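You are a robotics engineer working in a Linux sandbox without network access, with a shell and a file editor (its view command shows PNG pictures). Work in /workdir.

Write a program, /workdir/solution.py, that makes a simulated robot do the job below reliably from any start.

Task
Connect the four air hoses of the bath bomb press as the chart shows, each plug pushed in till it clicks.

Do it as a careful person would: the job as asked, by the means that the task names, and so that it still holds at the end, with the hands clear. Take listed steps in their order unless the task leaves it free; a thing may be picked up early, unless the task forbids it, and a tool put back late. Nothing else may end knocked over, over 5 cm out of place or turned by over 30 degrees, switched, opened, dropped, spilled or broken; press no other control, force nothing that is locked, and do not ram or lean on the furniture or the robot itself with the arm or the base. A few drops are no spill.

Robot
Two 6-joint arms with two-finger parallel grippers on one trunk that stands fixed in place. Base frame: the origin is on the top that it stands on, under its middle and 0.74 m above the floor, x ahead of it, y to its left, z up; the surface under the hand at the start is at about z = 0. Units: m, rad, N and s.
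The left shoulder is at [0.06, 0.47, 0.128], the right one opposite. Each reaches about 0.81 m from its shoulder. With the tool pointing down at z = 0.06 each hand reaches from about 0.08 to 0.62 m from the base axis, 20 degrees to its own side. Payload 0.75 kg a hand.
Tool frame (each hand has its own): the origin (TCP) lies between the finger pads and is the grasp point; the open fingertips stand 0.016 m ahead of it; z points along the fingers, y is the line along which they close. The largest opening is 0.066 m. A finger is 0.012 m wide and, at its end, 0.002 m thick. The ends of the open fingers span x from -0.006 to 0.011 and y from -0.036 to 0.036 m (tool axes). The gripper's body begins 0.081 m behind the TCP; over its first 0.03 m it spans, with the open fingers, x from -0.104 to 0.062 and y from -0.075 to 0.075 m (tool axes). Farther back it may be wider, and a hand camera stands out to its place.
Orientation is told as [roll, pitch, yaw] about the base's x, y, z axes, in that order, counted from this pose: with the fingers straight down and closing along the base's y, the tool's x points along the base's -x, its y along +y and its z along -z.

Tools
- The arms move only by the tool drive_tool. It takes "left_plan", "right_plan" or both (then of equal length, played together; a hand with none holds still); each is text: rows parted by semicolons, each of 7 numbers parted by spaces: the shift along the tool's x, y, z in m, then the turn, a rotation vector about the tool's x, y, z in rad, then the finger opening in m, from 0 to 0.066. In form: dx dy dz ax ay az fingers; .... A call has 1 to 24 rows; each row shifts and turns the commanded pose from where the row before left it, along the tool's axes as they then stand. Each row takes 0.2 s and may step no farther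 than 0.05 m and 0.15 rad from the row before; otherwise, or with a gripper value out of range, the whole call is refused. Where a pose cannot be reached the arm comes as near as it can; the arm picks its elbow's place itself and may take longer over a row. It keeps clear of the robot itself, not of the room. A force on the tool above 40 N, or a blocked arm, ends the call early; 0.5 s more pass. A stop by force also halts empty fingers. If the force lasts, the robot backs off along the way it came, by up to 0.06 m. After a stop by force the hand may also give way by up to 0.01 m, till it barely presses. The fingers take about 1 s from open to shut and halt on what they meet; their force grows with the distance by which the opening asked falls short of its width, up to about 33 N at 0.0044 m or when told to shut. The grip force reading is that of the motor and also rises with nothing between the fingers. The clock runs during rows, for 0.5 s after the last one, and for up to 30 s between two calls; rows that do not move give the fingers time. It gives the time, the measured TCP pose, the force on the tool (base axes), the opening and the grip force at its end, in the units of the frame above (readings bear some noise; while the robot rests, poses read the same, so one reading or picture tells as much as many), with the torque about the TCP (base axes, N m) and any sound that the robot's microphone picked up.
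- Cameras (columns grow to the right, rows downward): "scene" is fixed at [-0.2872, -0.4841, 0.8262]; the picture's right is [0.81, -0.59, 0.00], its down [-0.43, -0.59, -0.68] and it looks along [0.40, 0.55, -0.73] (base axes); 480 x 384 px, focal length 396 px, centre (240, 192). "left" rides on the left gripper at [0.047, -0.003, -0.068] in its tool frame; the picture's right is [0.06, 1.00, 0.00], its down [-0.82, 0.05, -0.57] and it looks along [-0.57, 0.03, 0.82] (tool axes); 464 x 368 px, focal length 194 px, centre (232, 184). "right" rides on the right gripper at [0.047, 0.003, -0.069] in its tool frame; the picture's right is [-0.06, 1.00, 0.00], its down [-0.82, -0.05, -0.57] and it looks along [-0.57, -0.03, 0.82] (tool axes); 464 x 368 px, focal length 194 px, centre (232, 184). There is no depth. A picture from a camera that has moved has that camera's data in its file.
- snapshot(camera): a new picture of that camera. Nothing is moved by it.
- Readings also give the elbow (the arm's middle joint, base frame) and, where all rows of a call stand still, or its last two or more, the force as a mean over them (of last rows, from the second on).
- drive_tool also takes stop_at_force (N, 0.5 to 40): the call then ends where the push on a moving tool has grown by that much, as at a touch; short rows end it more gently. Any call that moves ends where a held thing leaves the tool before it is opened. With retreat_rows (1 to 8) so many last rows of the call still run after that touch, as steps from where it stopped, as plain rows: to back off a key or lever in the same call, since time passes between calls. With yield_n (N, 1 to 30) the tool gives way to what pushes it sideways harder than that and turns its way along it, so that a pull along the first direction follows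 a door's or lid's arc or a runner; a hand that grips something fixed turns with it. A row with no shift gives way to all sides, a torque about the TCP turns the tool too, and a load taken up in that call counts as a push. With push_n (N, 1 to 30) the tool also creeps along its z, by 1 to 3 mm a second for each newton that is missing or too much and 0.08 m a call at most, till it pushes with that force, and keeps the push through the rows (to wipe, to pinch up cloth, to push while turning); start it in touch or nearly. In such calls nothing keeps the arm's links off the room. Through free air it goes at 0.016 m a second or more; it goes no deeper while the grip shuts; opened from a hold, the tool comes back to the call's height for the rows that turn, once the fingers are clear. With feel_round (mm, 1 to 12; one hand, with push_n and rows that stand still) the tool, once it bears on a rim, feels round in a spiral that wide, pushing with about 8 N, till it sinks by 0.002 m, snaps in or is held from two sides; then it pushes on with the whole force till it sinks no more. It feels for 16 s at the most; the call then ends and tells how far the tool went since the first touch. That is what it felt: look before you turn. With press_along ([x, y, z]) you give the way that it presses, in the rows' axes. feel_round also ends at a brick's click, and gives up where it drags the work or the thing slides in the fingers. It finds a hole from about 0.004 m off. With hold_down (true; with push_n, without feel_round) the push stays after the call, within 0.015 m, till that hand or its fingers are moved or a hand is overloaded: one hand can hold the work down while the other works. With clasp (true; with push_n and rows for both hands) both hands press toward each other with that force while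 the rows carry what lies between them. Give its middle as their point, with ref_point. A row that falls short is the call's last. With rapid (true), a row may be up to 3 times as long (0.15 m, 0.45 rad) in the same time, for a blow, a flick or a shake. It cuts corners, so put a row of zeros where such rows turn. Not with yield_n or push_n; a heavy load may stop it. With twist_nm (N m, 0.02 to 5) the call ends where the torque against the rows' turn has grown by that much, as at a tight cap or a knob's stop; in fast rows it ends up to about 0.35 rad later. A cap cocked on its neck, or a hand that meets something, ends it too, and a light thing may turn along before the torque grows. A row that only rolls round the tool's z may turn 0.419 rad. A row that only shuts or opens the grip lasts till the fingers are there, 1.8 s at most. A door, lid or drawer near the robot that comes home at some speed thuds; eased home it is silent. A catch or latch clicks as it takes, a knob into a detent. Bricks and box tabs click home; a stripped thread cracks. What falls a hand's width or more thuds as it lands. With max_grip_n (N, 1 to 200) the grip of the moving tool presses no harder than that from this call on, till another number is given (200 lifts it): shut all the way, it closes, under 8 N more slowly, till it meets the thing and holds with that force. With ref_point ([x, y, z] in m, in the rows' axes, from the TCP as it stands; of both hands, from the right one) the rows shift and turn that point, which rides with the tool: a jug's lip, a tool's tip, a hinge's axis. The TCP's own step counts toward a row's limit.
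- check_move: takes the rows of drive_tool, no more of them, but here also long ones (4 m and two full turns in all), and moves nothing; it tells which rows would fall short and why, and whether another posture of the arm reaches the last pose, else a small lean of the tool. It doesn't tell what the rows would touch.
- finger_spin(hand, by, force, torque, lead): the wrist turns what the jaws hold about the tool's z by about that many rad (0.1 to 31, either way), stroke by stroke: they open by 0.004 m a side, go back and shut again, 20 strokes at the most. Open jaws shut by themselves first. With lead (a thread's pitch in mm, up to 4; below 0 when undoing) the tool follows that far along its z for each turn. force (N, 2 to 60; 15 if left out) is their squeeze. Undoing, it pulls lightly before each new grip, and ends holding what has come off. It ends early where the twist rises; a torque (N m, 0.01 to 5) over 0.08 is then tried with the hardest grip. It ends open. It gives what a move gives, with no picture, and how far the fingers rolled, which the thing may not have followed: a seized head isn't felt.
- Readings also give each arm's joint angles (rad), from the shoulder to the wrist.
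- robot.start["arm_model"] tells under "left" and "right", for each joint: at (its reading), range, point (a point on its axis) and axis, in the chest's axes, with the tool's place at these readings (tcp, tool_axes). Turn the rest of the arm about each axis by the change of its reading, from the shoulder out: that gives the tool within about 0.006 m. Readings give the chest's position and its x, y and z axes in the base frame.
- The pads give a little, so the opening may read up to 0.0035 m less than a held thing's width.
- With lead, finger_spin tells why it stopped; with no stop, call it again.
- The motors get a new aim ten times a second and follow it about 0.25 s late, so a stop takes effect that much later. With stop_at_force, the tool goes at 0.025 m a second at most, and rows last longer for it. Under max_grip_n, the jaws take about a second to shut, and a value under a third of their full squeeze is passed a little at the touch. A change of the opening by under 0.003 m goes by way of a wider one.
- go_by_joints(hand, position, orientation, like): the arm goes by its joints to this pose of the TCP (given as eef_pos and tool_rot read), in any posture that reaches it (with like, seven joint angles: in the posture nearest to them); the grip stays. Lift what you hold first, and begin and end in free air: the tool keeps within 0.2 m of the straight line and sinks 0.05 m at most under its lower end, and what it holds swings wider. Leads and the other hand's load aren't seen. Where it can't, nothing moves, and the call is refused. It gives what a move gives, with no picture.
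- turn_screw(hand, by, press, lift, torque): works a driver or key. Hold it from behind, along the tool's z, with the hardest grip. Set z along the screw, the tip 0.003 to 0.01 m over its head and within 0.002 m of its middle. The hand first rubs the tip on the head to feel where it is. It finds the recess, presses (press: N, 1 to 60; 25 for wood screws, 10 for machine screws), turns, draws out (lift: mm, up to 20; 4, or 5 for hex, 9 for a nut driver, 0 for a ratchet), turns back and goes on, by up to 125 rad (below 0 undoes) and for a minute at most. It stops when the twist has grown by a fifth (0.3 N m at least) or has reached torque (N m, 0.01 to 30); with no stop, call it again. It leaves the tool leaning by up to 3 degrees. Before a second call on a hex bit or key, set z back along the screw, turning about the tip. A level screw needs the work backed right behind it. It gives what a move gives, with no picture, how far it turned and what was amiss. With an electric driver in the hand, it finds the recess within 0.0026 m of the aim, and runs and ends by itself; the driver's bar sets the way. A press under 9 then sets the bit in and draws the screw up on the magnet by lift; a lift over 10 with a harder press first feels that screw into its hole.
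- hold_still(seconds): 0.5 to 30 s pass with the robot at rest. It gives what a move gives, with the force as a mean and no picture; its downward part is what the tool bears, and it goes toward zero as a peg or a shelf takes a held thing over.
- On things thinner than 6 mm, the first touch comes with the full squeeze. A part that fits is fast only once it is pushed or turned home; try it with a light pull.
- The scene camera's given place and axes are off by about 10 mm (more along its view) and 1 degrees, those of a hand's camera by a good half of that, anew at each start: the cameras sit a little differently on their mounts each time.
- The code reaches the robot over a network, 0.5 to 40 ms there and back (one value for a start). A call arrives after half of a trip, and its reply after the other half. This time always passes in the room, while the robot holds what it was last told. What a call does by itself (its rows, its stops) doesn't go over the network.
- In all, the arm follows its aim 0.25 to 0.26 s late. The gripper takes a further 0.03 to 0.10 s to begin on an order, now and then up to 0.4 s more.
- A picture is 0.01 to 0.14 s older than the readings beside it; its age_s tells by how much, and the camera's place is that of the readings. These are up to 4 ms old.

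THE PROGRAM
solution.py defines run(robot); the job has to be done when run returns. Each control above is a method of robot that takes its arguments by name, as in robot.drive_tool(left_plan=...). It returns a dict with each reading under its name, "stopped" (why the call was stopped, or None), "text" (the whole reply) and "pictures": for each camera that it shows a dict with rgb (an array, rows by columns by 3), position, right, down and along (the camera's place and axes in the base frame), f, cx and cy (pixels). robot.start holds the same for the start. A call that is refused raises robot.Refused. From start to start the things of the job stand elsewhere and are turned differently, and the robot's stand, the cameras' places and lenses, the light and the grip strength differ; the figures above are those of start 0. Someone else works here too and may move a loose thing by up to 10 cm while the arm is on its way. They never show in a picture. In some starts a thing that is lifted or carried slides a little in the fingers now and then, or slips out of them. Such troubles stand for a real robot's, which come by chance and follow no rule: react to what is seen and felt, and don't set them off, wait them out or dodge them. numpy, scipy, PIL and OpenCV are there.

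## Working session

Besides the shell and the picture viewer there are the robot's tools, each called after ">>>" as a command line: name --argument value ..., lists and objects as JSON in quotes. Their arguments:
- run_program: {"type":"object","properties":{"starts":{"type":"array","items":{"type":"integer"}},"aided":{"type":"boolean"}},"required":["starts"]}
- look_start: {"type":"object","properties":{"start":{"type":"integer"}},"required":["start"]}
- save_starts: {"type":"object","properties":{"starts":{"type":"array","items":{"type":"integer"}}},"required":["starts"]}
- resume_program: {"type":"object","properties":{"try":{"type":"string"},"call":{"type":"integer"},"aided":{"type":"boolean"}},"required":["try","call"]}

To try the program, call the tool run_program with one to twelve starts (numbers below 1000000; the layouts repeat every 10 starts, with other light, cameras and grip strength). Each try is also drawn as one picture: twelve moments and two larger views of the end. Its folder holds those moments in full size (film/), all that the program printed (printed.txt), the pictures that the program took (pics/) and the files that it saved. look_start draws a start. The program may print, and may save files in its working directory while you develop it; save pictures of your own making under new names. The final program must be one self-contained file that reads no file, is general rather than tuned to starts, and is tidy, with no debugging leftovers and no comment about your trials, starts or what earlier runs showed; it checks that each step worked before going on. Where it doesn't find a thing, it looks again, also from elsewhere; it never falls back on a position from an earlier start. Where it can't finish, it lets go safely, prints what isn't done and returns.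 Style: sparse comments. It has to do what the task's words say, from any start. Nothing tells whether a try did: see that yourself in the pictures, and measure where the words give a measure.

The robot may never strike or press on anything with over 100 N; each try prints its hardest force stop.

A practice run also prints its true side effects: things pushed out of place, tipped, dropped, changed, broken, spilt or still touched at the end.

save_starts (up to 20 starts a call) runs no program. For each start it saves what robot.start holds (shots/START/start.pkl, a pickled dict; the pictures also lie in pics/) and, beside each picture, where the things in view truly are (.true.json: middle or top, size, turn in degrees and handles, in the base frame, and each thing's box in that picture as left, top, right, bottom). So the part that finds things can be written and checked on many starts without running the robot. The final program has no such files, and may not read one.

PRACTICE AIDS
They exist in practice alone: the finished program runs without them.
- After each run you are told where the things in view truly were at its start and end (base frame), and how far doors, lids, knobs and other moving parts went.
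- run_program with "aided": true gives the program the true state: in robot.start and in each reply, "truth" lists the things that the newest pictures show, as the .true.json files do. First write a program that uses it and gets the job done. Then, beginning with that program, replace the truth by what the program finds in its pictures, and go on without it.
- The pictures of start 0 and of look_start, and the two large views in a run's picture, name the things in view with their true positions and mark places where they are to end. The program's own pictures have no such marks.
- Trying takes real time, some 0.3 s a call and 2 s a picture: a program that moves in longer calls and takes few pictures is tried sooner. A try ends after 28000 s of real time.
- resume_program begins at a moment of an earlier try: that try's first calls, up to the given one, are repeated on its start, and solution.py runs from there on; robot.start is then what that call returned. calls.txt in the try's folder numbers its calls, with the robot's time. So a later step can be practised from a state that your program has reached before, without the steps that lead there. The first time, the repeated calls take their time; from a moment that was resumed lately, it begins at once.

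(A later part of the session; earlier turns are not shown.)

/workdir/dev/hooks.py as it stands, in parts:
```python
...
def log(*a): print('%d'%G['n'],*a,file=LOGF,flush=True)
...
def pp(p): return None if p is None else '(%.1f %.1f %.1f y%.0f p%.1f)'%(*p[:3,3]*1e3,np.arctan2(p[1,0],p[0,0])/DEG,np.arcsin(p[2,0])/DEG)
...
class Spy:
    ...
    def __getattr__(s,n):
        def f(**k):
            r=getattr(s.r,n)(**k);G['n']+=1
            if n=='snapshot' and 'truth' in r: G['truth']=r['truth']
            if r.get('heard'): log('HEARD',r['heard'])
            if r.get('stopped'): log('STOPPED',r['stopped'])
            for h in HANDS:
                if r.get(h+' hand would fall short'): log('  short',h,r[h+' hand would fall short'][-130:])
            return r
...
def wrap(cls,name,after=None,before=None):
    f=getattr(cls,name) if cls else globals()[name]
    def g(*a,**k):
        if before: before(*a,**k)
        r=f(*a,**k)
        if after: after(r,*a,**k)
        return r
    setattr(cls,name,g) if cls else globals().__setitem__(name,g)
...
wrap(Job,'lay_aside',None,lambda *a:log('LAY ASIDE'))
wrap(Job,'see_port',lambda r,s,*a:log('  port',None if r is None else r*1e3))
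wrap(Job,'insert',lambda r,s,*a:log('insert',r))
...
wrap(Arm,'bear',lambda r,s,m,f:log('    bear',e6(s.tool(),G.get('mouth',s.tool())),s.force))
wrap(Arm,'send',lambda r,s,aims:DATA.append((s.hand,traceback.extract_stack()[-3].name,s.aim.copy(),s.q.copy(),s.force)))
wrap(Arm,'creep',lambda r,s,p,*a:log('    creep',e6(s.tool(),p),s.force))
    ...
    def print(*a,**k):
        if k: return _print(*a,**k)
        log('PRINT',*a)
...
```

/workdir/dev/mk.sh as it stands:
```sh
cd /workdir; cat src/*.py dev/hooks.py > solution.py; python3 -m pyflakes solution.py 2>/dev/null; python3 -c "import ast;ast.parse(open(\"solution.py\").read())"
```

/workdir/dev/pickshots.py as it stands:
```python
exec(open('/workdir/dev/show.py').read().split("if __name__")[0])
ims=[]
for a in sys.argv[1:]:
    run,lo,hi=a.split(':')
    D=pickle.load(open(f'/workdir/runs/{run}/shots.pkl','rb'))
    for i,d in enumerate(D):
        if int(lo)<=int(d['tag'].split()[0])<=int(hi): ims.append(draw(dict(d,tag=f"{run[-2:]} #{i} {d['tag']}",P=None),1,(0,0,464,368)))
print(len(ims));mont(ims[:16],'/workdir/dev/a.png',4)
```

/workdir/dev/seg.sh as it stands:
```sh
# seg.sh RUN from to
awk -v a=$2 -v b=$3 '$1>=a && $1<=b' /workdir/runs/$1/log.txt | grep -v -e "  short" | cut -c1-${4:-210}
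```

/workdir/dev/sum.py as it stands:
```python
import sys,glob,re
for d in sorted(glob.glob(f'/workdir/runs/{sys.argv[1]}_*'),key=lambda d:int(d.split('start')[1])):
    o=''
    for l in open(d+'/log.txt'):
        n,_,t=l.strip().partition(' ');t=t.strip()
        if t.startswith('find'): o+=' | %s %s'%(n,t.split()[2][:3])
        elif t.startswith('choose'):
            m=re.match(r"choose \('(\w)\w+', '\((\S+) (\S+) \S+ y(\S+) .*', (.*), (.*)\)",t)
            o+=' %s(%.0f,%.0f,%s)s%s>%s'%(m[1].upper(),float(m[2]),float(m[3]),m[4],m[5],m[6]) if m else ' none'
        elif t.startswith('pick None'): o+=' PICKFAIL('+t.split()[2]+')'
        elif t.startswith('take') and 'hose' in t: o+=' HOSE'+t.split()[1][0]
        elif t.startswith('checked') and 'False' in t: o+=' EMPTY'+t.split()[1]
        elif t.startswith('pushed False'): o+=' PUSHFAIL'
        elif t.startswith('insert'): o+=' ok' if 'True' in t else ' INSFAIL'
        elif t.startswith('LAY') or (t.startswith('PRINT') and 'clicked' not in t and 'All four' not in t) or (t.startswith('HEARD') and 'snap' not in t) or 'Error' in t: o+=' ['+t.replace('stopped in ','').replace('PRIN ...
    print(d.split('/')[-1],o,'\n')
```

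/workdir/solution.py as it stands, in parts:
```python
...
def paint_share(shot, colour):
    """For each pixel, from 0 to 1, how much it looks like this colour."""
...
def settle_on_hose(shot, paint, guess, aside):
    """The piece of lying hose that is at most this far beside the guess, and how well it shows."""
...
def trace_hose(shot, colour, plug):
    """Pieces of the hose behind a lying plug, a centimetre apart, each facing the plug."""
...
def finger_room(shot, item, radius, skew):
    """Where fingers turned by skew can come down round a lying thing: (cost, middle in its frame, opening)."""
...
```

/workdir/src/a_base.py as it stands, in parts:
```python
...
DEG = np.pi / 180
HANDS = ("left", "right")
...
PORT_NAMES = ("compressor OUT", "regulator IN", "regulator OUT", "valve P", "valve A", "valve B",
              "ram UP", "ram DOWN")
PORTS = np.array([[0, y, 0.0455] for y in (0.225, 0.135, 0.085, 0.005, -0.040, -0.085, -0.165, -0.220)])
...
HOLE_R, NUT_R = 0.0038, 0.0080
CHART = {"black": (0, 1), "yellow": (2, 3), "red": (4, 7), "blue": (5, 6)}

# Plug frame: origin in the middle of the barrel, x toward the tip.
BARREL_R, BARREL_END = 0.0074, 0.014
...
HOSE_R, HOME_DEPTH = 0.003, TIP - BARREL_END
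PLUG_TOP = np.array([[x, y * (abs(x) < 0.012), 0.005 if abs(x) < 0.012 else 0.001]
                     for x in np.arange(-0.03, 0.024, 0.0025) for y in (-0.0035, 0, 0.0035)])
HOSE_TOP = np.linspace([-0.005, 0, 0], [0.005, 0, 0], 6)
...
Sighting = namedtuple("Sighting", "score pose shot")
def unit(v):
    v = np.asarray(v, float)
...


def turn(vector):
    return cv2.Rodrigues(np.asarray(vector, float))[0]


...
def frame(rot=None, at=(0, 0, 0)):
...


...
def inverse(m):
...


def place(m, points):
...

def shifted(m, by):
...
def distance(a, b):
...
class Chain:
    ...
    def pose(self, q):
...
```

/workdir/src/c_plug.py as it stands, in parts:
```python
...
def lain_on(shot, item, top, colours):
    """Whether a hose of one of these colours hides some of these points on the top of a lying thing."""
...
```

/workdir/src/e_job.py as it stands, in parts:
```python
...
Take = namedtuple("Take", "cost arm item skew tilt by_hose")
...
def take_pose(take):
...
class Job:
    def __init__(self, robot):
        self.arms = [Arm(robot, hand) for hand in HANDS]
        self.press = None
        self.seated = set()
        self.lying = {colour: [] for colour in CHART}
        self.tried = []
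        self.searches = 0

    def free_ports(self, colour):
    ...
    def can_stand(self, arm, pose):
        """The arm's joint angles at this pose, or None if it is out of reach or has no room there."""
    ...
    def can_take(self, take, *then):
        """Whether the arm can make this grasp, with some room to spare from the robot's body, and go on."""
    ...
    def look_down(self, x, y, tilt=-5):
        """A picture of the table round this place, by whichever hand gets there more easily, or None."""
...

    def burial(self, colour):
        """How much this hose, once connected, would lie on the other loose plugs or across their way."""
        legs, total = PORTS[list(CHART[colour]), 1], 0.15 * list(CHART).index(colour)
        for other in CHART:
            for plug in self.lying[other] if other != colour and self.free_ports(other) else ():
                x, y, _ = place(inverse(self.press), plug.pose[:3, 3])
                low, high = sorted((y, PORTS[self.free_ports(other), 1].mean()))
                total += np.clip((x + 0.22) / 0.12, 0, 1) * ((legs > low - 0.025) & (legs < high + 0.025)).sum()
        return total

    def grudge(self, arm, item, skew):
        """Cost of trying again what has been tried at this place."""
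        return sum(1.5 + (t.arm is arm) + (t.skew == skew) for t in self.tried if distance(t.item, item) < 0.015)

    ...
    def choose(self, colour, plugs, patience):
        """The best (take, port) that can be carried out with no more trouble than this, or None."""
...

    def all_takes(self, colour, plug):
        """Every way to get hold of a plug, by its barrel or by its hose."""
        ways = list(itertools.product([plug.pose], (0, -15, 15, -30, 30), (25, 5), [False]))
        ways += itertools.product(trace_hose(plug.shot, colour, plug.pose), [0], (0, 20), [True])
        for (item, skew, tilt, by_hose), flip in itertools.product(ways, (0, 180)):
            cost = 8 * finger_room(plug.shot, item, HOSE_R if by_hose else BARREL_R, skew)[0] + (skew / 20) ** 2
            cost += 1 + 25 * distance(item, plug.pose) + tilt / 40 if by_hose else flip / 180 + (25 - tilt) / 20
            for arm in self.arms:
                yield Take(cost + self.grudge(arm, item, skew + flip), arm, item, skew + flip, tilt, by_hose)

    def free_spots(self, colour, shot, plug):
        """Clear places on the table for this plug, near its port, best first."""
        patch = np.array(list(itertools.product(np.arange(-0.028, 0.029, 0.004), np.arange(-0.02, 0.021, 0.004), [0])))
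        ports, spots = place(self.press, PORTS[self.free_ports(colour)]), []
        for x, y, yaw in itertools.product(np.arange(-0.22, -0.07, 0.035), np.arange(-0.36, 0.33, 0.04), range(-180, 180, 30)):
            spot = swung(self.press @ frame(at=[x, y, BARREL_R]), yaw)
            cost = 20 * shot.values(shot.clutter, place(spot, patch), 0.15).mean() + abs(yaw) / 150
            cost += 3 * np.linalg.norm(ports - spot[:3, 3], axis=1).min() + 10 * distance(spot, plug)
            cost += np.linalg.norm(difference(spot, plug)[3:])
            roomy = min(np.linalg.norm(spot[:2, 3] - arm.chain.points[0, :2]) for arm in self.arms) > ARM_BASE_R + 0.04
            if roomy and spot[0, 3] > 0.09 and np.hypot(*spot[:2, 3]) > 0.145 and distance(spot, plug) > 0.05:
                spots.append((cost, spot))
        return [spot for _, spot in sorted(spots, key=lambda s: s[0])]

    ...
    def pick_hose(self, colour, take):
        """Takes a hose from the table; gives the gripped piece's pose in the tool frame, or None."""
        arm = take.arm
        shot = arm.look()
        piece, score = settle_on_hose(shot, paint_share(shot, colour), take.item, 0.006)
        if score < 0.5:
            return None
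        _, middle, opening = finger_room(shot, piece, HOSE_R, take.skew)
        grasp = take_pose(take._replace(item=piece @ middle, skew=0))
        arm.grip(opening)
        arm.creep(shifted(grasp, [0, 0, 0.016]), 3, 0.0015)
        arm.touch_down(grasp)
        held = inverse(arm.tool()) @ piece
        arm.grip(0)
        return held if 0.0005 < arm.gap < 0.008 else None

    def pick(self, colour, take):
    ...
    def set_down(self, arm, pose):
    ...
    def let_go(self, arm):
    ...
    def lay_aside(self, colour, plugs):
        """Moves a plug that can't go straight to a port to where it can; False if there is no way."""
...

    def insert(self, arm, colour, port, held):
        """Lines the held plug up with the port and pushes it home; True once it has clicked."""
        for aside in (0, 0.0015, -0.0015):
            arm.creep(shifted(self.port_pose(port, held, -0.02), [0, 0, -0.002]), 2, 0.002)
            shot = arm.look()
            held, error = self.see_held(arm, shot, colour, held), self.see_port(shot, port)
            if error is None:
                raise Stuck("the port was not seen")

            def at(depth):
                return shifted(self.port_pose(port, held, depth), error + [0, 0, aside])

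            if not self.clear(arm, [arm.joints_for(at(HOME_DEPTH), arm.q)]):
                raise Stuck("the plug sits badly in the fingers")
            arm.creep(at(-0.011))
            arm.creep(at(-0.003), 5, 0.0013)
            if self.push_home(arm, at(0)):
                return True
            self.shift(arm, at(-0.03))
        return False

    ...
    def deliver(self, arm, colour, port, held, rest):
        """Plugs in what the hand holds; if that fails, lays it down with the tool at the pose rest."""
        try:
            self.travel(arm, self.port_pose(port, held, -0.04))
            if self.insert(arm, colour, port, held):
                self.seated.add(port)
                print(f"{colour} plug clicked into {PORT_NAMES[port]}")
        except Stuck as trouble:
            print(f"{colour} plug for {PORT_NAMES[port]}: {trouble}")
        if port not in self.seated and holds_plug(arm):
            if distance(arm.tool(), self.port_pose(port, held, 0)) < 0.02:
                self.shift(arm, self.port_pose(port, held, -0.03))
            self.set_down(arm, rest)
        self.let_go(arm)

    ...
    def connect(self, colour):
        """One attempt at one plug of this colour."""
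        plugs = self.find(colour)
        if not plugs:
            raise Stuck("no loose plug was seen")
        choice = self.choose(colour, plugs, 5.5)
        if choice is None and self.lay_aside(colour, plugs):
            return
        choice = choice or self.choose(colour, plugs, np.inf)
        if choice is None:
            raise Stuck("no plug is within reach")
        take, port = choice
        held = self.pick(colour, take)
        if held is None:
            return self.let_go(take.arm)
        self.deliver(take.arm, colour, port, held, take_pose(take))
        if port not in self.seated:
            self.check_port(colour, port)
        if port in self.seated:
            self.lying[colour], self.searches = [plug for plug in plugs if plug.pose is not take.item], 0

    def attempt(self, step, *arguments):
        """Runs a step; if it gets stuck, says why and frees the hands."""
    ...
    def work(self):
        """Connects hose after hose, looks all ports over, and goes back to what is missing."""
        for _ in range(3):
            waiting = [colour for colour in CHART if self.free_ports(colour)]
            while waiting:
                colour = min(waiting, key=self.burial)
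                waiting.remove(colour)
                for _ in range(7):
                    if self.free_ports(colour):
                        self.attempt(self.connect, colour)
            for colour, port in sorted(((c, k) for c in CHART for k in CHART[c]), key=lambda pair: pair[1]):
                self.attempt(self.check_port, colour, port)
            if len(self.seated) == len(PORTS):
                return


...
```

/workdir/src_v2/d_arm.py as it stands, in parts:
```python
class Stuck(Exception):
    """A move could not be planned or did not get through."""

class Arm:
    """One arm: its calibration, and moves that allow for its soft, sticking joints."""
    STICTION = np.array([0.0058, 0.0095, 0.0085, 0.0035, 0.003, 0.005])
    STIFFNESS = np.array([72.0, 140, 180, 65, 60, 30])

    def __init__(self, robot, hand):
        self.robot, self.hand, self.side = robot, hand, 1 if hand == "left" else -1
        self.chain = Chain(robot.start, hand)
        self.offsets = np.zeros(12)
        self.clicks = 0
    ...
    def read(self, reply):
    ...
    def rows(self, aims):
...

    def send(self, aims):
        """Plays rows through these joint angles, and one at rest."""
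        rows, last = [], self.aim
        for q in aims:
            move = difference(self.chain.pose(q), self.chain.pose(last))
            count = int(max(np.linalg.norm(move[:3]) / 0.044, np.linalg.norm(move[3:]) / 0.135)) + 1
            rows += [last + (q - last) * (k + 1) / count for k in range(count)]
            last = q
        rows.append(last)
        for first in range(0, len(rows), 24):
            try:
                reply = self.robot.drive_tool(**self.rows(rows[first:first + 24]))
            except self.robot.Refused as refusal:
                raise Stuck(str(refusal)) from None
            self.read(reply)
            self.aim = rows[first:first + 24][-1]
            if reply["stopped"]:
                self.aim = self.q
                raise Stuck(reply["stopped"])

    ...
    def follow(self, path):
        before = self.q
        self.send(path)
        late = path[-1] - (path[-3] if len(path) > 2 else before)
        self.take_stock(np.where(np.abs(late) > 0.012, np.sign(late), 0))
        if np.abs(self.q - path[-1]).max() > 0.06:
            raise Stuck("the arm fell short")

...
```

View /workdir/dev/a.png

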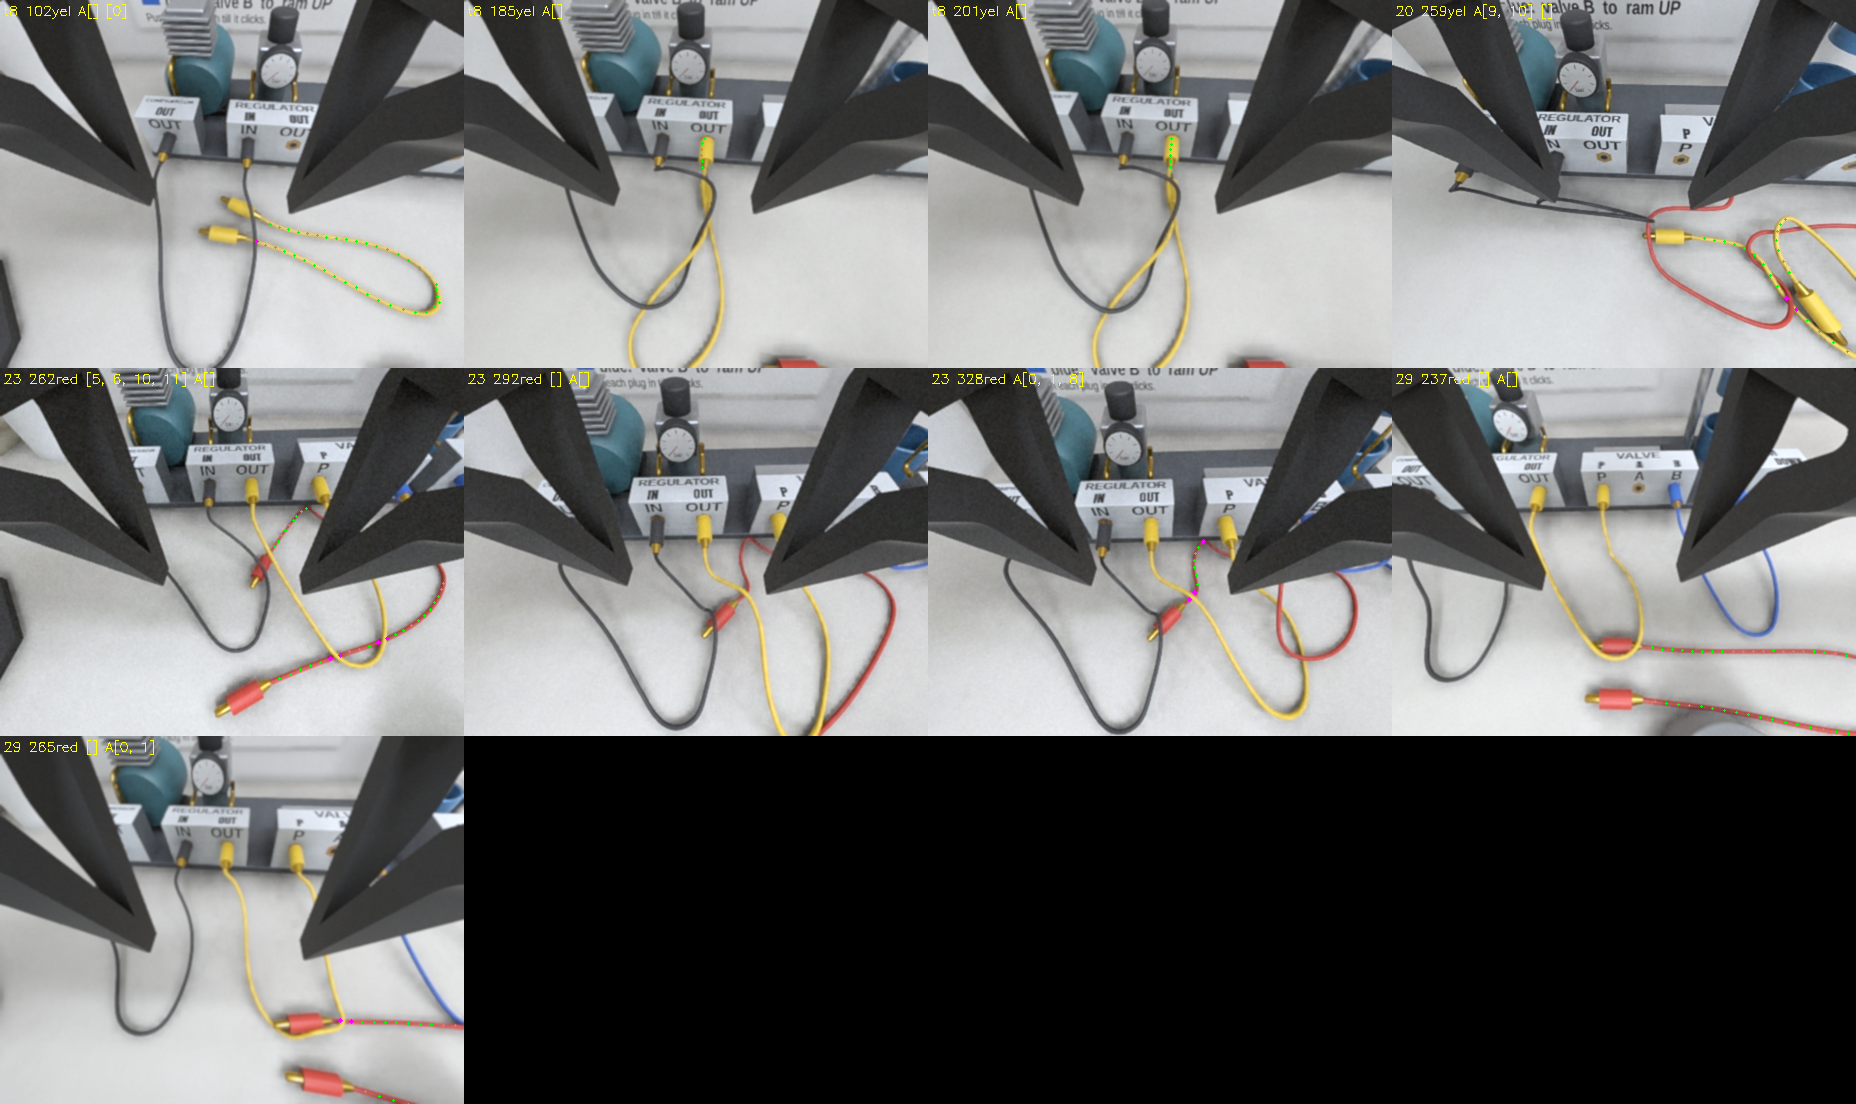

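```bash
cd /workdir && python3 - <<'E'
p='src/d_arm.py';s=open(p).read()
s=s.replace('''class Arm:
''','''class Caught(Stuck):
    """A move met more force than a free hose gives."""


class Arm:
''')
s=s.replace('''    def send(self, aims):''','''    def send(self, aims, **guard):''')
s=s.replace('''self.robot.drive_tool(**self.rows(rows[first:first + 24]))''','''self.robot.drive_tool(**self.rows(rows[first:first + 24]), **guard)''')
s=s.replace('''                raise Stuck(reply["stopped"])''','''                raise (Stuck if "left the tool" in reply["stopped"] else Caught)(reply["stopped"])''')
s=s.replace('''        before = self.q
        self.send(path)
''','''        """Goes along a path; with something in the fingers slowly, and stopping if it catches."""
        before = self.q
        self.send(path, **({"stop_at_force": 18} if self.opening == 0 else {}))
''')
open(p,'w').write(s)

p='src/a_base.py';s=open(p).read()
s=s.replace('''"blue": (5, 6)}
''','''"blue": (5, 6)}
HOSE_LENGTH = {"black": 0.36, "yellow": 0.36, "red": 0.5, "blue": 0.36}
''')
open(p,'w').write(s)

p='src/e_job.py';s=open(p).read()
s=s.replace('''        self.tried = []
''','''        self.tried, self.snags = [], []
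''')
old=s[s.index('    def burial'):s.index('    def grudge')]
s=s.replace(old,'''    def pinned(self, colour, plug, pieces):
        """Index of the last piece of hose that a connected hose pins down on the plug's way to a port, or None."""
        others = [other for other in CHART if other != colour and self.seated & set(CHART[other])]
        back, farthest = inverse(self.press), np.argmax([0] + [distance(piece.pose, plug.pose) for piece in pieces])
        span = [(back @ plug.pose)[1, 3], *PORTS[self.free_ports(colour), 1]]
        under = [k for k, piece in enumerate(pieces[:farthest]) if lain_on(piece.shot, piece.pose, HOSE_TOP, others)
                 and (k < 2 or min(span) < (back @ piece.pose)[1, 3] < max(span))]
        if lain_on(plug.shot, plug.pose, PLUG_TOP, others) or any(distance(plug.pose, snag) < 0.03 for snag in self.snags):
            under.append(0)
        return max(under, default=None)

''')
old=s[s.index('    def all_takes'):s.index('    def free_spots')]
s=s.replace(old,'''    def hose_takes(self, colour, pieces):
        """Ways to get hold of these pieces of hose, away from any other hose that lies on them."""
        others = [other for other in CHART if other != colour]
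        crossed = [piece.pose for piece in pieces if lain_on(piece.shot, piece.pose, HOSE_TOP, others)]
        for _, item, shot in pieces:
            cost = 8 * finger_room(shot, item, HOSE_R, 0)[0] + 4 * any(distance(item, c) < 0.025 for c in crossed)
            for arm, flip, tilt in itertools.product(self.arms, (0, 180), (0, 20)):
                yield Take(cost + tilt / 40 + self.grudge(arm, item, flip), arm, item, flip, tilt, True)

    def all_takes(self, colour, plug):
        """Every way to get hold of a plug, by its barrel or by its hose."""
        for skew in (0, -15, 15, -30, 30):
            cost = 8 * finger_room(plug.shot, plug.pose, BARREL_R, skew)[0] + (skew / 20) ** 2
            for arm, flip, tilt in itertools.product(self.arms, (0, 180), (25, 5)):
                extra = flip / 180 + (25 - tilt) / 20 + self.grudge(arm, plug.pose, skew + flip)
                yield Take(cost + extra, arm, plug.pose, skew + flip, tilt, False)
        for take in self.hose_takes(colour, trace_hose([plug.shot], colour, plug.pose)):
            if distance(take.item, plug.pose) > 0.038:
                yield take._replace(cost=take.cost + 1 + 25 * distance(take.item, plug.pose))

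''')
s=s.replace('''        piece, score = settle_on_hose(shot, paint_share(shot, colour), take.item, 0.006)''','''        score, piece, _ = settle_on_hose(shot, paint_share(shot, colour), take.item, 0.006)''')
s=s.replace('''0.0005 < arm.gap < 0.008''','''0.0005 < arm.gap < 0.004''')
s=s.replace('''    def insert(self''','''    def draw_out(self, colour, plug):
        """Drags a plug by its hose from under the connected hoses, or just elsewhere; False if there is no way."""
        x, y, _ = place(plug.pose, [-0.12, 0, 0])
        shots = [plug.shot, self.look_down(np.clip(x + 0.03, 0.14, 0.21), np.clip(y, -0.3, 0.3)) or plug.shot]
        pieces = trace_hose(shots, colour, plug.pose)
        pin, drags = self.pinned(colour, plug, pieces) or 0, []
        anchors = place(self.press, PORTS[[k for k in CHART[colour] if k in self.seated]])
        for take in self.hose_takes(colour, pieces[pin:]):
            length = 0.034 + 0.01 * next(k for k, piece in enumerate(pieces) if piece.pose is take.item)
            pivot, grasp = pieces[pin].pose[:3, 3], take_pose(take)
            out = take.item[:3, 3] - pivot
            for angle, past in itertools.product((0, -25, 25, -50, 50), (0.08, 0.05)) if np.linalg.norm(out) > 0.028 else ():
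                end = shifted(grasp, turn([0, 0, angle * DEG]) @ unit(out) * (length + past) - out)
                slack = (np.linalg.norm(anchors - end[:3, 3], axis=1) < HOSE_LENGTH[colour] - length).all()
                cost = take.cost + abs(angle) / 40 - 30 * past - 10 * np.linalg.norm(out) - 4 * take.arm.side * end[1, 3]
                drags += [(cost, take, end)] * int(slack and end[0, 3] > 0.08)
        drags = (d for d in sorted(drags, key=lambda d: d[0])
                 if all(self.can_stand(d[1].arm, pose) is not None for pose in (take_pose(d[1]), d[2])))
        for _, take, end in itertools.islice(drags, 30):
            if self.can_take(take, end):
                if self.pick(colour, take) is not None:
                    self.set_down(take.arm, end)
                    self.lying[colour] = [Sighting(0, frame(at=pivot + 0.07 * unit(end[:3, 3] - pivot)), None)]
                self.let_go(take.arm)
                return True
        return False

    def insert(self''')
s=s.replace('''        except Stuck as trouble:
            print(f"{colour} plug for {PORT_NAMES[port]}: {trouble}")
''','''        except Stuck as trouble:
            print(f"{colour} plug for {PORT_NAMES[port]}: {trouble}")
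            self.snags += [rest] * isinstance(trouble, Caught)
''')
s=s.replace('''        choice = self.choose(colour, plugs, 5.5)
        if choice is None and self.lay_aside(colour, plugs):
            return
        choice = choice or self.choose(colour, plugs, np.inf)
        if choice is None:
            raise Stuck("no plug is within reach")
''','''        for plug in plugs:
            if self.pinned(colour, plug, trace_hose([plug.shot], colour, plug.pose)) is not None and self.draw_out(colour, plug):
                return
        choice = self.choose(colour, plugs, 5.5)
        if choice is None and (self.lay_aside(colour, plugs) or any(self.draw_out(colour, plug) for plug in plugs)):
            return
        choice = choice or self.choose(colour, plugs, np.inf)
        if choice is None:
            raise Stuck("no plug is within reach")
''')
old=s[s.index('            waiting = [colour'):s.index('            for colour, port in sorted')]
s=s.replace(old,'''            for colour, _ in itertools.product(CHART, range(8)):
                if self.free_ports(colour):
                    self.attempt(self.connect, colour)
''')
open(p,'w').write(s)

p='dev/hooks.py';s=open(p).read()
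s=s.replace('''wrap(Job,'see_port\'''','''wrap(Job,'draw_out',lambda r,*a:log('drawn',r),lambda *a:log('DRAW OUT'))
wrap(Job,'pinned',lambda r,s,c,p,ps:log('  pinned',r,len(ps),pp(p.pose)))
wrap(Job,'see_port\'''')
s=s.replace("lambda r,s,aims:DATA","lambda r,s,aims,**k:DATA")
s=s.replace("            if r.get('heard')","            if k.get('stop_at_force'): log('    guarded',r['t'],[r[h+'_contact_force'] for h in HANDS if h+'_plan' in k])\n            if r.get('heard')")
open(p,'w').write(s)
p='dev/sum.py';s=open(p).read()
s=s.replace("t.startswith('LAY') or","t.startswith('LAY') or t.startswith('DRAW') or t=='drawn False' or")
open(p,'w').write(s)
E
bash dev/mk.sh; python3 -c "import ast;ast.parse(open('/workdir/solution.py').read())"
```

```text
(no output)
```

>>> run_program --starts '[0,3,6,8,9]' --aided true

```text
start 0: the program ran to its end; ended at 810 s after 608 calls; force stops 0; side effects: none; picture: runs/020_start0/film.png
truly, at the start (base frame, m): black air hose middle [0.102, -0.077, 0.005]; black hose plug middle [0.078, 0.042, 0.007], turned 1.0 degrees; black hose plug middle [0.119, 0.042, 0.007], turned 0.0 degrees; yellow air hose middle [0.154, -0.113, 0.004]; yellow hose plug middle [0.157, 0.005, 0.007], turned -8.0 degrees; yellow hose plug middle [0.196, -0.002, 0.007], turned -8.0 degrees; red air hose middle [0.119, -0.015, 0.004]; red hose plug middle [0.11, 0.134, 0.007], turned -2.0 degrees; red hose plug middle [0.15, 0.132, 0.007], turned -2.0 degrees; blue air hose middle [0.155, -0.278, 0.003]; blue hose plug middle [0.055, -0.313, 0.008], turned 102.0 degrees; blue hose plug middle [0.049, -0.272, 0.007], turned 98.0 degrees; bath bomb press middle [0.355, 0.013, 0.144], turned -89.0 degrees; kitchen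 roll middle [0.384, 0.44, 0.115], turned 110.0 degrees
truly, at the end (base frame, m): black air hose middle [0.209, 0.139, 0.03]; black hose plug middle [0.249, 0.236, 0.045], turned 91.0 degrees; black hose plug middle [0.252, 0.147, 0.045], turned -89.0 degrees; yellow air hose middle [0.17, 0.014, 0.026]; yellow hose plug middle [0.253, 0.096, 0.045], turned -87.0 degrees; yellow hose plug middle [0.255, 0.016, 0.045], turned -88.0 degrees; red air hose middle [0.183, -0.157, 0.017]; red hose plug middle [0.259, -0.208, 0.045], turned 91.0 degrees; red hose plug middle [0.254, -0.029, 0.045], turned 88.0 degrees; blue air hose middle [0.179, -0.147, 0.038]; blue hose plug middle [0.257, -0.073, 0.045], turned -89.0 degrees; blue hose plug middle [0.258, -0.153, 0.045], turned -89.0 degrees; kitchen roll middle [0.384, 0.44, 0.115], turned 110.0 degrees; box lid middle [0.394, 0.59, 0.057], turned -95.0 degrees; gift box middle [0.394, 0.59, 0.029], turned -95.0 degrees; box lid middle [0.284, 0.72, 0.057], turned -86.0 degrees
seated 8 cpu 43

start 3: the program ran to its end; ended at 524 s after 383 calls; force stops 0; side effects: none; picture: runs/020_start3/film.png
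truly, at the start (base frame, m): black air hose middle [0.207, 0.107, 0.003]; black hose plug middle [0.162, 0.221, 0.007], turned 11.0 degrees; black hose plug middle [0.202, 0.226, 0.007], turned 12.0 degrees; yellow air hose middle [0.222, -0.08, 0.007]; yellow hose plug middle [0.177, 0.033, 0.008], turned 20.0 degrees; yellow hose plug middle [0.219, 0.034, 0.009], turned 1.0 degrees; red air hose middle [0.159, 0.028, 0.003]; red hose plug middle [0.072, 0.148, 0.007], turned 32.0 degrees; red hose plug middle [0.106, 0.169, 0.007], turned 32.0 degrees; blue air hose middle [0.183, -0.297, 0.003]; blue hose plug middle [0.082, -0.266, 0.007], turned 64.0 degrees; blue hose plug middle [0.102, -0.228, 0.007], turned 63.0 degrees; bath bomb press middle [0.379, 0.07, 0.144], turned -86.0 degrees; kitchen roll middle [0.434, 0.49, 0.115], turned 110.0 degrees
truly, at the end (base frame, m): black air hose middle [0.18, 0.186, 0.018]; black hose plug middle [0.263, 0.287, 0.045], turned -85.0 degrees; black hose plug middle [0.269, 0.197, 0.045], turned -85.0 degrees; yellow air hose middle [0.184, 0.061, 0.022]; yellow hose plug middle [0.274, 0.147, 0.045], turned -85.0 degrees; yellow hose plug middle [0.279, 0.067, 0.045], turned -86.0 degrees; red air hose middle [0.168, -0.075, 0.015]; red hose plug middle [0.283, 0.022, 0.045], turned 95.0 degrees; red hose plug middle [0.296, -0.157, 0.045], turned -85.0 degrees; blue air hose middle [0.196, -0.089, 0.023]; blue hose plug middle [0.286, -0.022, 0.045], turned -86.0 degrees; blue hose plug middle [0.292, -0.102, 0.045], turned -86.0 degrees; kitchen roll middle [0.434, 0.49, 0.115], turned 110.0 degrees; bath bomb press middle [0.379, 0.07, 0.144], turned -86.0 degrees; box lid middle [0.444, 0.64, 0.057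], turned -95.0 degrees; gift box middle [0.444, 0.64, 0.029], turned -95.0 degrees
seated 8 cpu 28

start 6: the program ran to its end; ended at 1189 s after 815 calls; force stops 0; side effects: none; picture: runs/020_start6/film.png
truly, at the start (base frame, m): black air hose middle [0.139, 0.051, 0.005]; black hose plug middle [0.155, 0.169, 0.007], turned -15.0 degrees; black hose plug middle [0.193, 0.159, 0.007], turned -15.0 degrees; yellow air hose middle [0.175, -0.038, 0.006]; yellow hose plug middle [0.204, 0.076, 0.007], turned -22.0 degrees; yellow hose plug middle [0.241, 0.061, 0.007], turned -22.0 degrees; red air hose middle [0.134, 0.01, 0.004]; red hose plug middle [0.063, 0.142, 0.007], turned 22.0 degrees; red hose plug middle [0.101, 0.156, 0.007], turned 21.0 degrees; blue air hose middle [0.197, -0.298, 0.003]; blue hose plug middle [0.091, -0.296, 0.007], turned 80.0 degrees; blue hose plug middle [0.1, -0.254, 0.007], turned 78.0 degrees; kitchen roll middle [0.434, 0.49, 0.115], turned 110.0 degrees; bath bomb press middle [0.411, 0.084, 0.144], turned -93.0 degrees
truly, at the end (base frame, m): black air hose middle [0.225, 0.283, 0.02]; black hose plug middle [0.318, 0.225, 0.045], turned 85.0 degrees; yellow air hose middle [0.213, 0.18, 0.022]; yellow hose plug middle [0.314, 0.175, 0.045], turned -93.0 degrees; yellow hose plug middle [0.31, 0.095, 0.045], turned -94.0 degrees; red air hose middle [0.225, -0.004, 0.031]; red hose plug middle [0.298, -0.13, 0.045], turned 87.0 degrees; red hose plug middle [0.309, 0.05, 0.045], turned -94.0 degrees; blue air hose middle [0.207, -0.044, 0.02]; blue hose plug middle [0.306, 0.005, 0.045], turned -93.0 degrees; blue hose plug middle [0.301, -0.075, 0.045], turned -93.0 degrees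; kitchen roll middle [0.436, 0.491, 0.115], turned 111.0 degrees; bath bomb press middle [0.411, 0.084, 0.144], turned -93.0 degrees; box lid middle [0.444, 0.64, 0.057], turned -95.0 degrees; gift box middle [0.444, 0.64, 0.029], turned -95.0 degrees
seated 8 cpu 66

start 8: the program ran to its end; ended at 581 s after 420 calls; force stops 0; side effects: none; picture: runs/020_start8/film.png
truly, at the start (base frame, m): black air hose middle [0.132, 0.041, 0.003]; yellow air hose middle [0.168, 0.09, 0.007]; yellow hose plug middle [0.197, 0.205, 0.007], turned -26.0 degrees; yellow hose plug middle [0.233, 0.188, 0.007], turned -26.0 degrees; red air hose middle [0.082, -0.092, 0.003]; red hose plug middle [0.099, 0.057, 0.007], turned 1.0 degrees; blue air hose middle [0.156, -0.276, 0.003]; blue hose plug middle [0.055, -0.257, 0.007], turned 73.0 degrees; blue hose plug middle [0.057, -0.241, 0.007], turned 78.0 degrees; bath bomb press middle [0.38, 0.045, 0.144], turned -92.0 degrees; kitchen roll middle [0.434, 0.49, 0.115], turned 110.0 degrees
truly, at the end (base frame, m): black air hose middle [0.173, 0.217, 0.02]; black hose plug middle [0.287, 0.273, 0.045], turned -92.0 degrees; black hose plug middle [0.284, 0.183, 0.045], turned -91.0 degrees; yellow air hose middle [0.172, 0.078, 0.021]; yellow hose plug middle [0.283, 0.133, 0.045], turned -91.0 degrees; yellow hose plug middle [0.28, 0.053, 0.045], turned -91.0 degrees; red air hose middle [0.137, -0.08, 0.016]; red hose plug middle [0.279, 0.009, 0.045], turned 97.0 degrees; red hose plug middle [0.272, -0.171, 0.045], turned 81.0 degrees; blue air hose middle [0.178, -0.083, 0.022]; blue hose plug middle [0.278, -0.036, 0.045], turned -92.0 degrees; blue hose plug middle [0.275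, -0.116, 0.045], turned -91.0 degrees; kitchen roll middle [0.434, 0.49, 0.115], turned 110.0 degrees; bath bomb press middle [0.38, 0.045, 0.144], turned -92.0 degrees; box lid middle [0.444, 0.64, 0.057], turned -95.0 degrees; gift box middle [0.444, 0.64, 0.029], turned -95.0 degrees
seated 8 cpu 29

start 9: the program ran to its end; ended at 579 s after 408 calls; force stops 0; side effects: none; picture: runs/020_start9/film.png
truly, at the start (base frame, m): black air hose middle [0.213, 0.048, 0.005]; black hose plug middle [0.163, 0.157, 0.007], turned 15.0 degrees; black hose plug middle [0.201, 0.167, 0.007], turned 15.0 degrees; yellow air hose middle [0.214, -0.094, 0.003]; yellow hose plug middle [0.187, 0.021, 0.007], turned 5.0 degrees; yellow hose plug middle [0.227, 0.024, 0.007], turned 4.0 degrees; red air hose middle [0.064, -0.074, 0.003]; red hose plug middle [0.064, 0.074, 0.007], turned -5.0 degrees; red hose plug middle [0.104, 0.071, 0.007], turned -5.0 degrees; blue air hose middle [0.208, -0.285, 0.003]; blue hose plug middle [0.102, -0.284, 0.007], turned 81.0 degrees; blue hose plug middle [0.11, -0.242, 0.007], turned 79.0 degrees; bath bomb press middle [0.371, 0.067, 0.144], turned -92.0 degrees; kitchen roll middle [0.434, 0.49, 0.115], turned 110.0 degrees
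truly, at the end (base frame, m): black air hose middle [0.173, 0.225, 0.019]; black hose plug middle [0.277, 0.206, 0.045], turned -92.0 degrees; yellow air hose middle [0.16, 0.125, 0.025]; yellow hose plug middle [0.275, 0.156, 0.045], turned -92.0 degrees; yellow hose plug middle [0.272, 0.076, 0.045], turned -92.0 degrees; red air hose middle [0.165, -0.117, 0.014]; red hose plug middle [0.27, 0.031, 0.045], turned -94.0 degrees; red hose plug middle [0.263, -0.148, 0.045], turned -90.0 degrees; blue air hose middle [0.182, -0.058, 0.027]; blue hose plug middle [0.268, -0.014, 0.046], turned -94.0 degrees; blue hose plug middle [0.265, -0.093, 0.045], turned -92.0 degrees; kitchen roll middle [0.434, 0.49, 0.115], turned 110.0 degrees; bath bomb press middle [0.371, 0.067, 0.144], turned -92.0 degrees; box lid middle [0.444, 0.64, 0.057], turned -95.0 degrees; gift box middle [0.444, 0.64, 0.029], turned -95.0 degrees
seated 8 cpu 30
```

```bash
cd /workdir && python3 dev/sum.py 020; grep -h STOPPED runs/020_*/log.txt | cut -c1-220
```

```text
020_start0  | 34 bla L(117,39,90)s20>1 ok | 78 bla none [LAY ASIDE] HOSEl | 152 bla L(116,70,135)s30>0 ok | 189 yel L(196,-0,90)s-10>3 [yellow plug for valve P: row 5 (left hand): the force on the tool changed by as much as was asked; the command] [yellow stuck: row 3 (left hand): the force on the tool changed by as much as was asked; the commanded pose now] | 209 yel [DRAW OUT] HOSEr | 229 yel R(164,-114,98)s-10>3 ok | 260 yel L(126,-57,60)s-20>2 [yellow plug for regulator OUT: row 4 (left hand): the force on the tool changed by as much as was asked; the c] [yellow stuck: row 4 (left hand): the force on the tool changed by as much as was asked; the commanded pose now] | 280 yel [DRAW OUT] HOSEr | 305 yel R(208,-117,68)s-10>2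 ok | 339 red [DRAW OUT] HOSEr | 365 red [DRAW OUT] HOSEr | 385 red R(178,-24,45)s-20>4 ok | 426 red [DRAW OUT] HOSEr | 445 red none [LAY ASIDE] HOSEr | 465 red R(124,-184,38)s-20>7 ok | 497 blu R(27,-291,-142)s10>6 ok | 529 blu none [LAY ASIDE] HOSEr | 553 blu R(126,-262,-128)s30>5 ok 

020_start3  | 35 bla L(201,225,98)s-10>1 ok | 65 bla L(159,220,82)s0>0 ok | 100 yel L(158,128,112)s-30>3 ok | 131 yel L(150,40,105)s-30>2 ok | 162 red [DRAW OUT] HOSEr | 194 red none [LAY ASIDE] HOSEr | 227 red R(246,-51,105)s-30>7 ok | 259 red R(141,-76,150)s0>4 ok | 292 blu R(102,-228,150)s0>6 ok | 324 blu R(72,-267,-165)s-10>5 ok 

020_start6  | 35 bla L(196,154,75)s0>1 [black plug for regulator IN: row 6 (left hand): the held thing left the tool; the commanded pose is now the me] EMPTY1 | 55 bla L(158,166,75)s0>0 ok | 86 bla L(208,166,75)s0>1 ok | 120 yel L(255,63,30)s-10>3 ok | 149 yel L(261,111,23)s0>2 ok | 183 red [DRAW OUT] HOSEr PICKFAIL(0.0299) | 196 red R(153,206,128)s-30>7 [red plug for ram DOWN: row 4 (right hand): the force on the tool changed by as much as was asked; the commande] [red stuck: row 3 (right hand): the force on the tool changed by as much as was asked; the commanded pose now l] [HEARD thud] | 217 red [DRAW OUT] HOSEr PICKFAIL(0.0296) | 230 red [DRAW OUT] HOSEr PICKFAIL(0.0296) | 245 red [DRAW OUT] HOSEr PICKFAIL(0.0296) | 260 red [DRAW OUT] HOSEr PICKFAIL(0.0296) | 273 red [DRAW OUT] HOSEr [red stuck: row 5 (right hand): the force on the tool changed by as much as was asked; the commanded pose now l] | 304 red [DRAW OUT] HOSEr PICKFAIL(0.0303) | 316 blu R(99,-256,165)s0>6 ok | 347 blu R(82,-300,-135)s10>5 ok EMPTY4 EMPTY7 | 407 red [DRAW OUT] HOSEr PICKFAIL(0.0296) | 428 red [DRAW OUT] HOSEl PICKFAIL(0.0296) | 442 red [DRAW OUT] HOSEr PICKFAIL(0.0296) | 455 red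 [DRAW OUT] HOSEl PICKFAIL(0.0048) | 478 red [DRAW OUT] HOSEr PICKFAIL(0.0296) | 491 red [DRAW OUT] HOSEr PICKFAIL(0.0296) | 506 red [DRAW OUT] HOSEl | 533 red [DRAW OUT] HOSEl EMPTY4 EMPTY7 | 580 red [DRAW OUT] HOSEl | 606 red [DRAW OUT] HOSEl [red stuck: row 5 (left hand): the force on the tool changed by as much as was asked; the commanded pose now li] | 627 red L(189,172,-67)s-10>4 ok | 658 red none [LAY ASIDE] | 680 red R(164,52,-158)s-10>7 [red plug for ram DOWN: the port was not seen] [red stuck: row 9 (right hand): the force on the tool changed by as much as was asked; the commanded pose now l] | 707 red R(186,24,135)s-30>7 [red plug for ram DOWN: the port was not seen] EMPTY7 | 734 red none [LAY ASIDE] HOSEl | 757 red R(165,44,68)s0>7 ok 

020_start8  | 35 bla L(148,162,98)s-20>1 ok | 68 bla L(106,158,90)s-20>0 ok | 102 yel [DRAW OUT] HOSEr | 128 yel L(214,68,75)s-10>3 ok | 162 yel L(156,74,68)s-10>2 ok | 228 red [DRAW OUT] HOSEr | 252 red R(116,-60,90)s-20>7 ok | 289 red R(75,-60,98)s0>4 ok | 322 blu R(58,-236,165)s0>6 ok | 358 blu R(51,-262,-165)s0>5 ok 

020_start9  | 35 bla L(204,168,105)s-10>1 ok | 68 bla L(153,170,75)s0>0 ok | 103 yel L(189,18,90)s-20>2 ok | 136 yel L(240,45,-8)s0>3 ok | 167 red R(105,69,82)s-20>7 [red plug for ram DOWN: the plug sits badly in the fingers] EMPTY7 | 204 red [DRAW OUT] [drawn False] [DRAW OUT] HOSEr | 229 red R(126,-36,105)s-20>7 ok | 265 red R(81,-48,112)s-10>4 ok | 298 blu [DRAW OUT] HOSEr | 317 blu R(224,-282,120)s0>6 ok | 350 blu R(153,-346,-120)s20>5 ok 

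201 STOPPED stopped in row 5 (left hand): the force on the tool changed by as much as was asked; the commanded pose now lies on the row's line, as far along as the tool got
202 STOPPED stopped in row 3 (left hand): the force on the tool changed by as much as was asked; the commanded pose now lies on the row's line, as far along as the tool got
275 STOPPED stopped in row 4 (left hand): the force on the tool changed by as much as was asked; the commanded pose now lies on the row's line, as far along as the tool got
276 STOPPED stopped in row 4 (left hand): the force on the tool changed by as much as was asked; the commanded pose now lies on the row's line, as far along as the tool got
47 STOPPED stopped in row 6 (left hand): the held thing left the tool; the commanded pose is now the measured one
210 STOPPED stopped in row 4 (right hand): the force on the tool changed by as much as was asked; the commanded pose now lies on the row's line, as far along as the tool got
211 STOPPED stopped in row 3 (right hand): the force on the tool changed by as much as was asked; the commanded pose now lies on the row's line, as far along as the tool got
290 STOPPED stopped in row 5 (right hand): the force on the tool changed by as much as was asked; the commanded pose now lies on the row's line, as far along as the tool got
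621 STOPPED stopped in row 5 (left hand): the force on the tool changed by as much as was asked; the commanded pose now lies on the row's line, as far along as the tool got
702 STOPPED stopped in row 9 (right hand): the force on the tool changed by as much as was asked; the commanded pose now lies on the row's line, as far along as the tool got
```

```bash
cd /workdir && bash dev/seg.sh 020_start0 189 305 170 | grep -v -e creep -e bear -e "fit #" -e mouth -e port; python3 dev/pickshots.py 020_start0:34:34 020_start0:78:78 020_start0:152:152 020_start0:189:199 020_start0:209:229 020_start0:260:272
```

```text
189 find #29 yellow ['1.00(196.5 -0.0 7.4 y90 p0.0)', '0.90(172.5 73.5 7.4 y75 p0.0)'] [(179, 81, 8, 71, 90), (200, 2, 8, 89, 90)]
189   pinned None 18 (196.5 -0.0 7.4 y90 p0.0)
189   pinned None 15 (172.5 73.5 7.4 y75 p0.0)
191 choose ('left', '(196.5 -0.0 7.4 y90 p0.0)', -10, 3)
191 take left (196.5 -0.0 7.4 y90 p0.0) -10 25 plug 3.2
193   room 0.69 [-6.  0.] 30.9
200 pick (x-0.3 y0.0 z15.1 tilt27.9 yaw0.0) 0.0137 [-1.9 16.3  2.1]
201     guarded 219.8 [[-3.3, 18.4, -1.2]]
201 STOPPED stopped in row 5 (left hand): the force on the tool changed by as much as was asked; the commanded pose now lies on the row's line, as far along as the tool g
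201 PRINT yellow plug for valve P: stopped in row 5 (left hand): the force on the tool changed by as much as was asked; the commanded pose now lies on the row's line, as 
202     guarded 221.2 [[-3.7, 14.8, -1.7]]
202 STOPPED stopped in row 3 (left hand): the force on the tool changed by as much as was asked; the commanded pose now lies on the row's line, as far along as the tool g
202 PRINT yellow stuck: stopped in row 3 (left hand): the force on the tool changed by as much as was asked; the commanded pose now lies on the row's line, as far along a
209 find #34 yellow ['1.00(202.5 15.0 7.4 y75 p0.0)', '0.91(174.0 75.0 7.4 y68 p0.0)'] [(179, 81, 8, 71, 90), (205, 17, 9, 93, 95)]
209   pinned 0 11 (202.5 15.0 7.4 y75 p0.0)
209 DRAW OUT
213   pinned 0 21 (202.5 15.0 7.4 y75 p0.0)
215 take right (90.6 -118.2 3.0 y-9 p-0.0) 0 0 hose 0.0
217   room 0.00 [0. 0.] 20.0
222 pick (x3.6 y0.1 z15.4 tilt0.1 yaw-0.1) 0.0023 [ 1.  -0.7 16.5]
223     guarded 256.1 [[0.7, 1.6, 3.4]]
224 set down (99.4 -274.2 16.6 y-9 p0.0) 0.002
226 drawn True
229 find #37 yellow ['1.00(132.0 -64.5 7.4 y82 p0.0)', '1.00(163.5 -114.0 7.4 y98 p0.0)'] [(137, -61, 8, 84, 90), (168, -112, 8, 98, 90)]
229   pinned None 15 (132.0 -64.5 7.4 y82 p0.0)
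229   pinned None 20 (163.5 -114.0 7.4 y98 p0.0)
231 choose ('right', '(163.5 -114.0 7.4 y98 p0.0)', -10, 3)
231 take right (163.5 -114.0 7.4 y98 p0.0) -10 25 plug 4.1
233   room 0.15 [3. 0.] 31.5
239 pick (x6.2 y0.0 z11.8 tilt27.7 yaw0.0) 0.0137 [2.2 0.  2. ]
240     guarded 284.1 [[1.0, 1.4, 1.9]]
252 HEARD snap
255   pushed True
255 insert True
255 PRINT yellow plug clicked into valve P
260 find #42 yellow ['1.00(126.0 -57.0 7.4 y60 p0.0)'] [(131, -54, 8, 58, 90), (255, 17, 44, 12, 92)]
260   pinned None 17 (126.0 -57.0 7.4 y60 p0.0)
263 choose ('left', '(126.0 -57.0 7.4 y60 p0.0)', -20, 2)
263 take left (126.0 -57.0 7.4 y60 p0.0) -20 25 plug 3.2
265   room 0.00 [0. 0.] 33.8
274 pick (x3.6 y0.0 z15.5 tilt27.0 yaw0.0) 0.0137 [-0.7 10.2  2. ]
275     guarded 326.9 [[-0.5, 17.4, -2.5]]
275 STOPPED stopped in row 4 (left hand): the force on the tool changed by as much as was asked; the commanded pose now lies on the row's line, as far along as the tool g
275 PRINT yellow plug for regulator OUT: stopped in row 4 (left hand): the force on the tool changed by as much as was asked; the commanded pose now lies on the row's lin
276     guarded 329.3 [[0.3, -20.3, -0.8]]
276 STOPPED stopped in row 4 (left hand): the force on the tool changed by as much as was asked; the commanded pose now lies on the row's line, as far along as the tool g
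276 PRINT yellow stuck: stopped in row 4 (left hand): the force on the tool changed by as much as was asked; the commanded pose now lies on the row's line, as far along a
280 find #46 yellow ['1.00(117.0 -43.5 7.4 y45 p0.0)'] [(124, -40, 8, 44, 90), (255, 17, 44, 11, 92)]
280   pinned 0 21 (117.0 -43.5 7.4 y45 p0.0)
280 DRAW OUT
284   pinned 0 23 (117.0 -43.5 7.4 y45 p0.0)
287 take right (79.1 -131.4 3.0 y121 p0.0) 180 0 hose 0.0
289   room 0.00 [0. 0.] 20.0
295 pick (x3.3 y0.1 z15.6 tilt0.2 yaw-0.1) 0.0026 [-2.7 -7.3 21.7]
296     guarded 365.1 [[-0.2, 1.2, 3.9]]
297 set down (209.8 -211.6 16.6 y-59 p0.0) 0.0021
299 drawn True
305 find #50 yellow ['0.98(208.5 -117.0 7.4 y68 p0.0)'] [(214, -113, 8, 67, 90), (255, 17, 45, 10, 92)]
305   pinned None 9 (208.5 -117.0 7.4 y68 p0.0)
15
```

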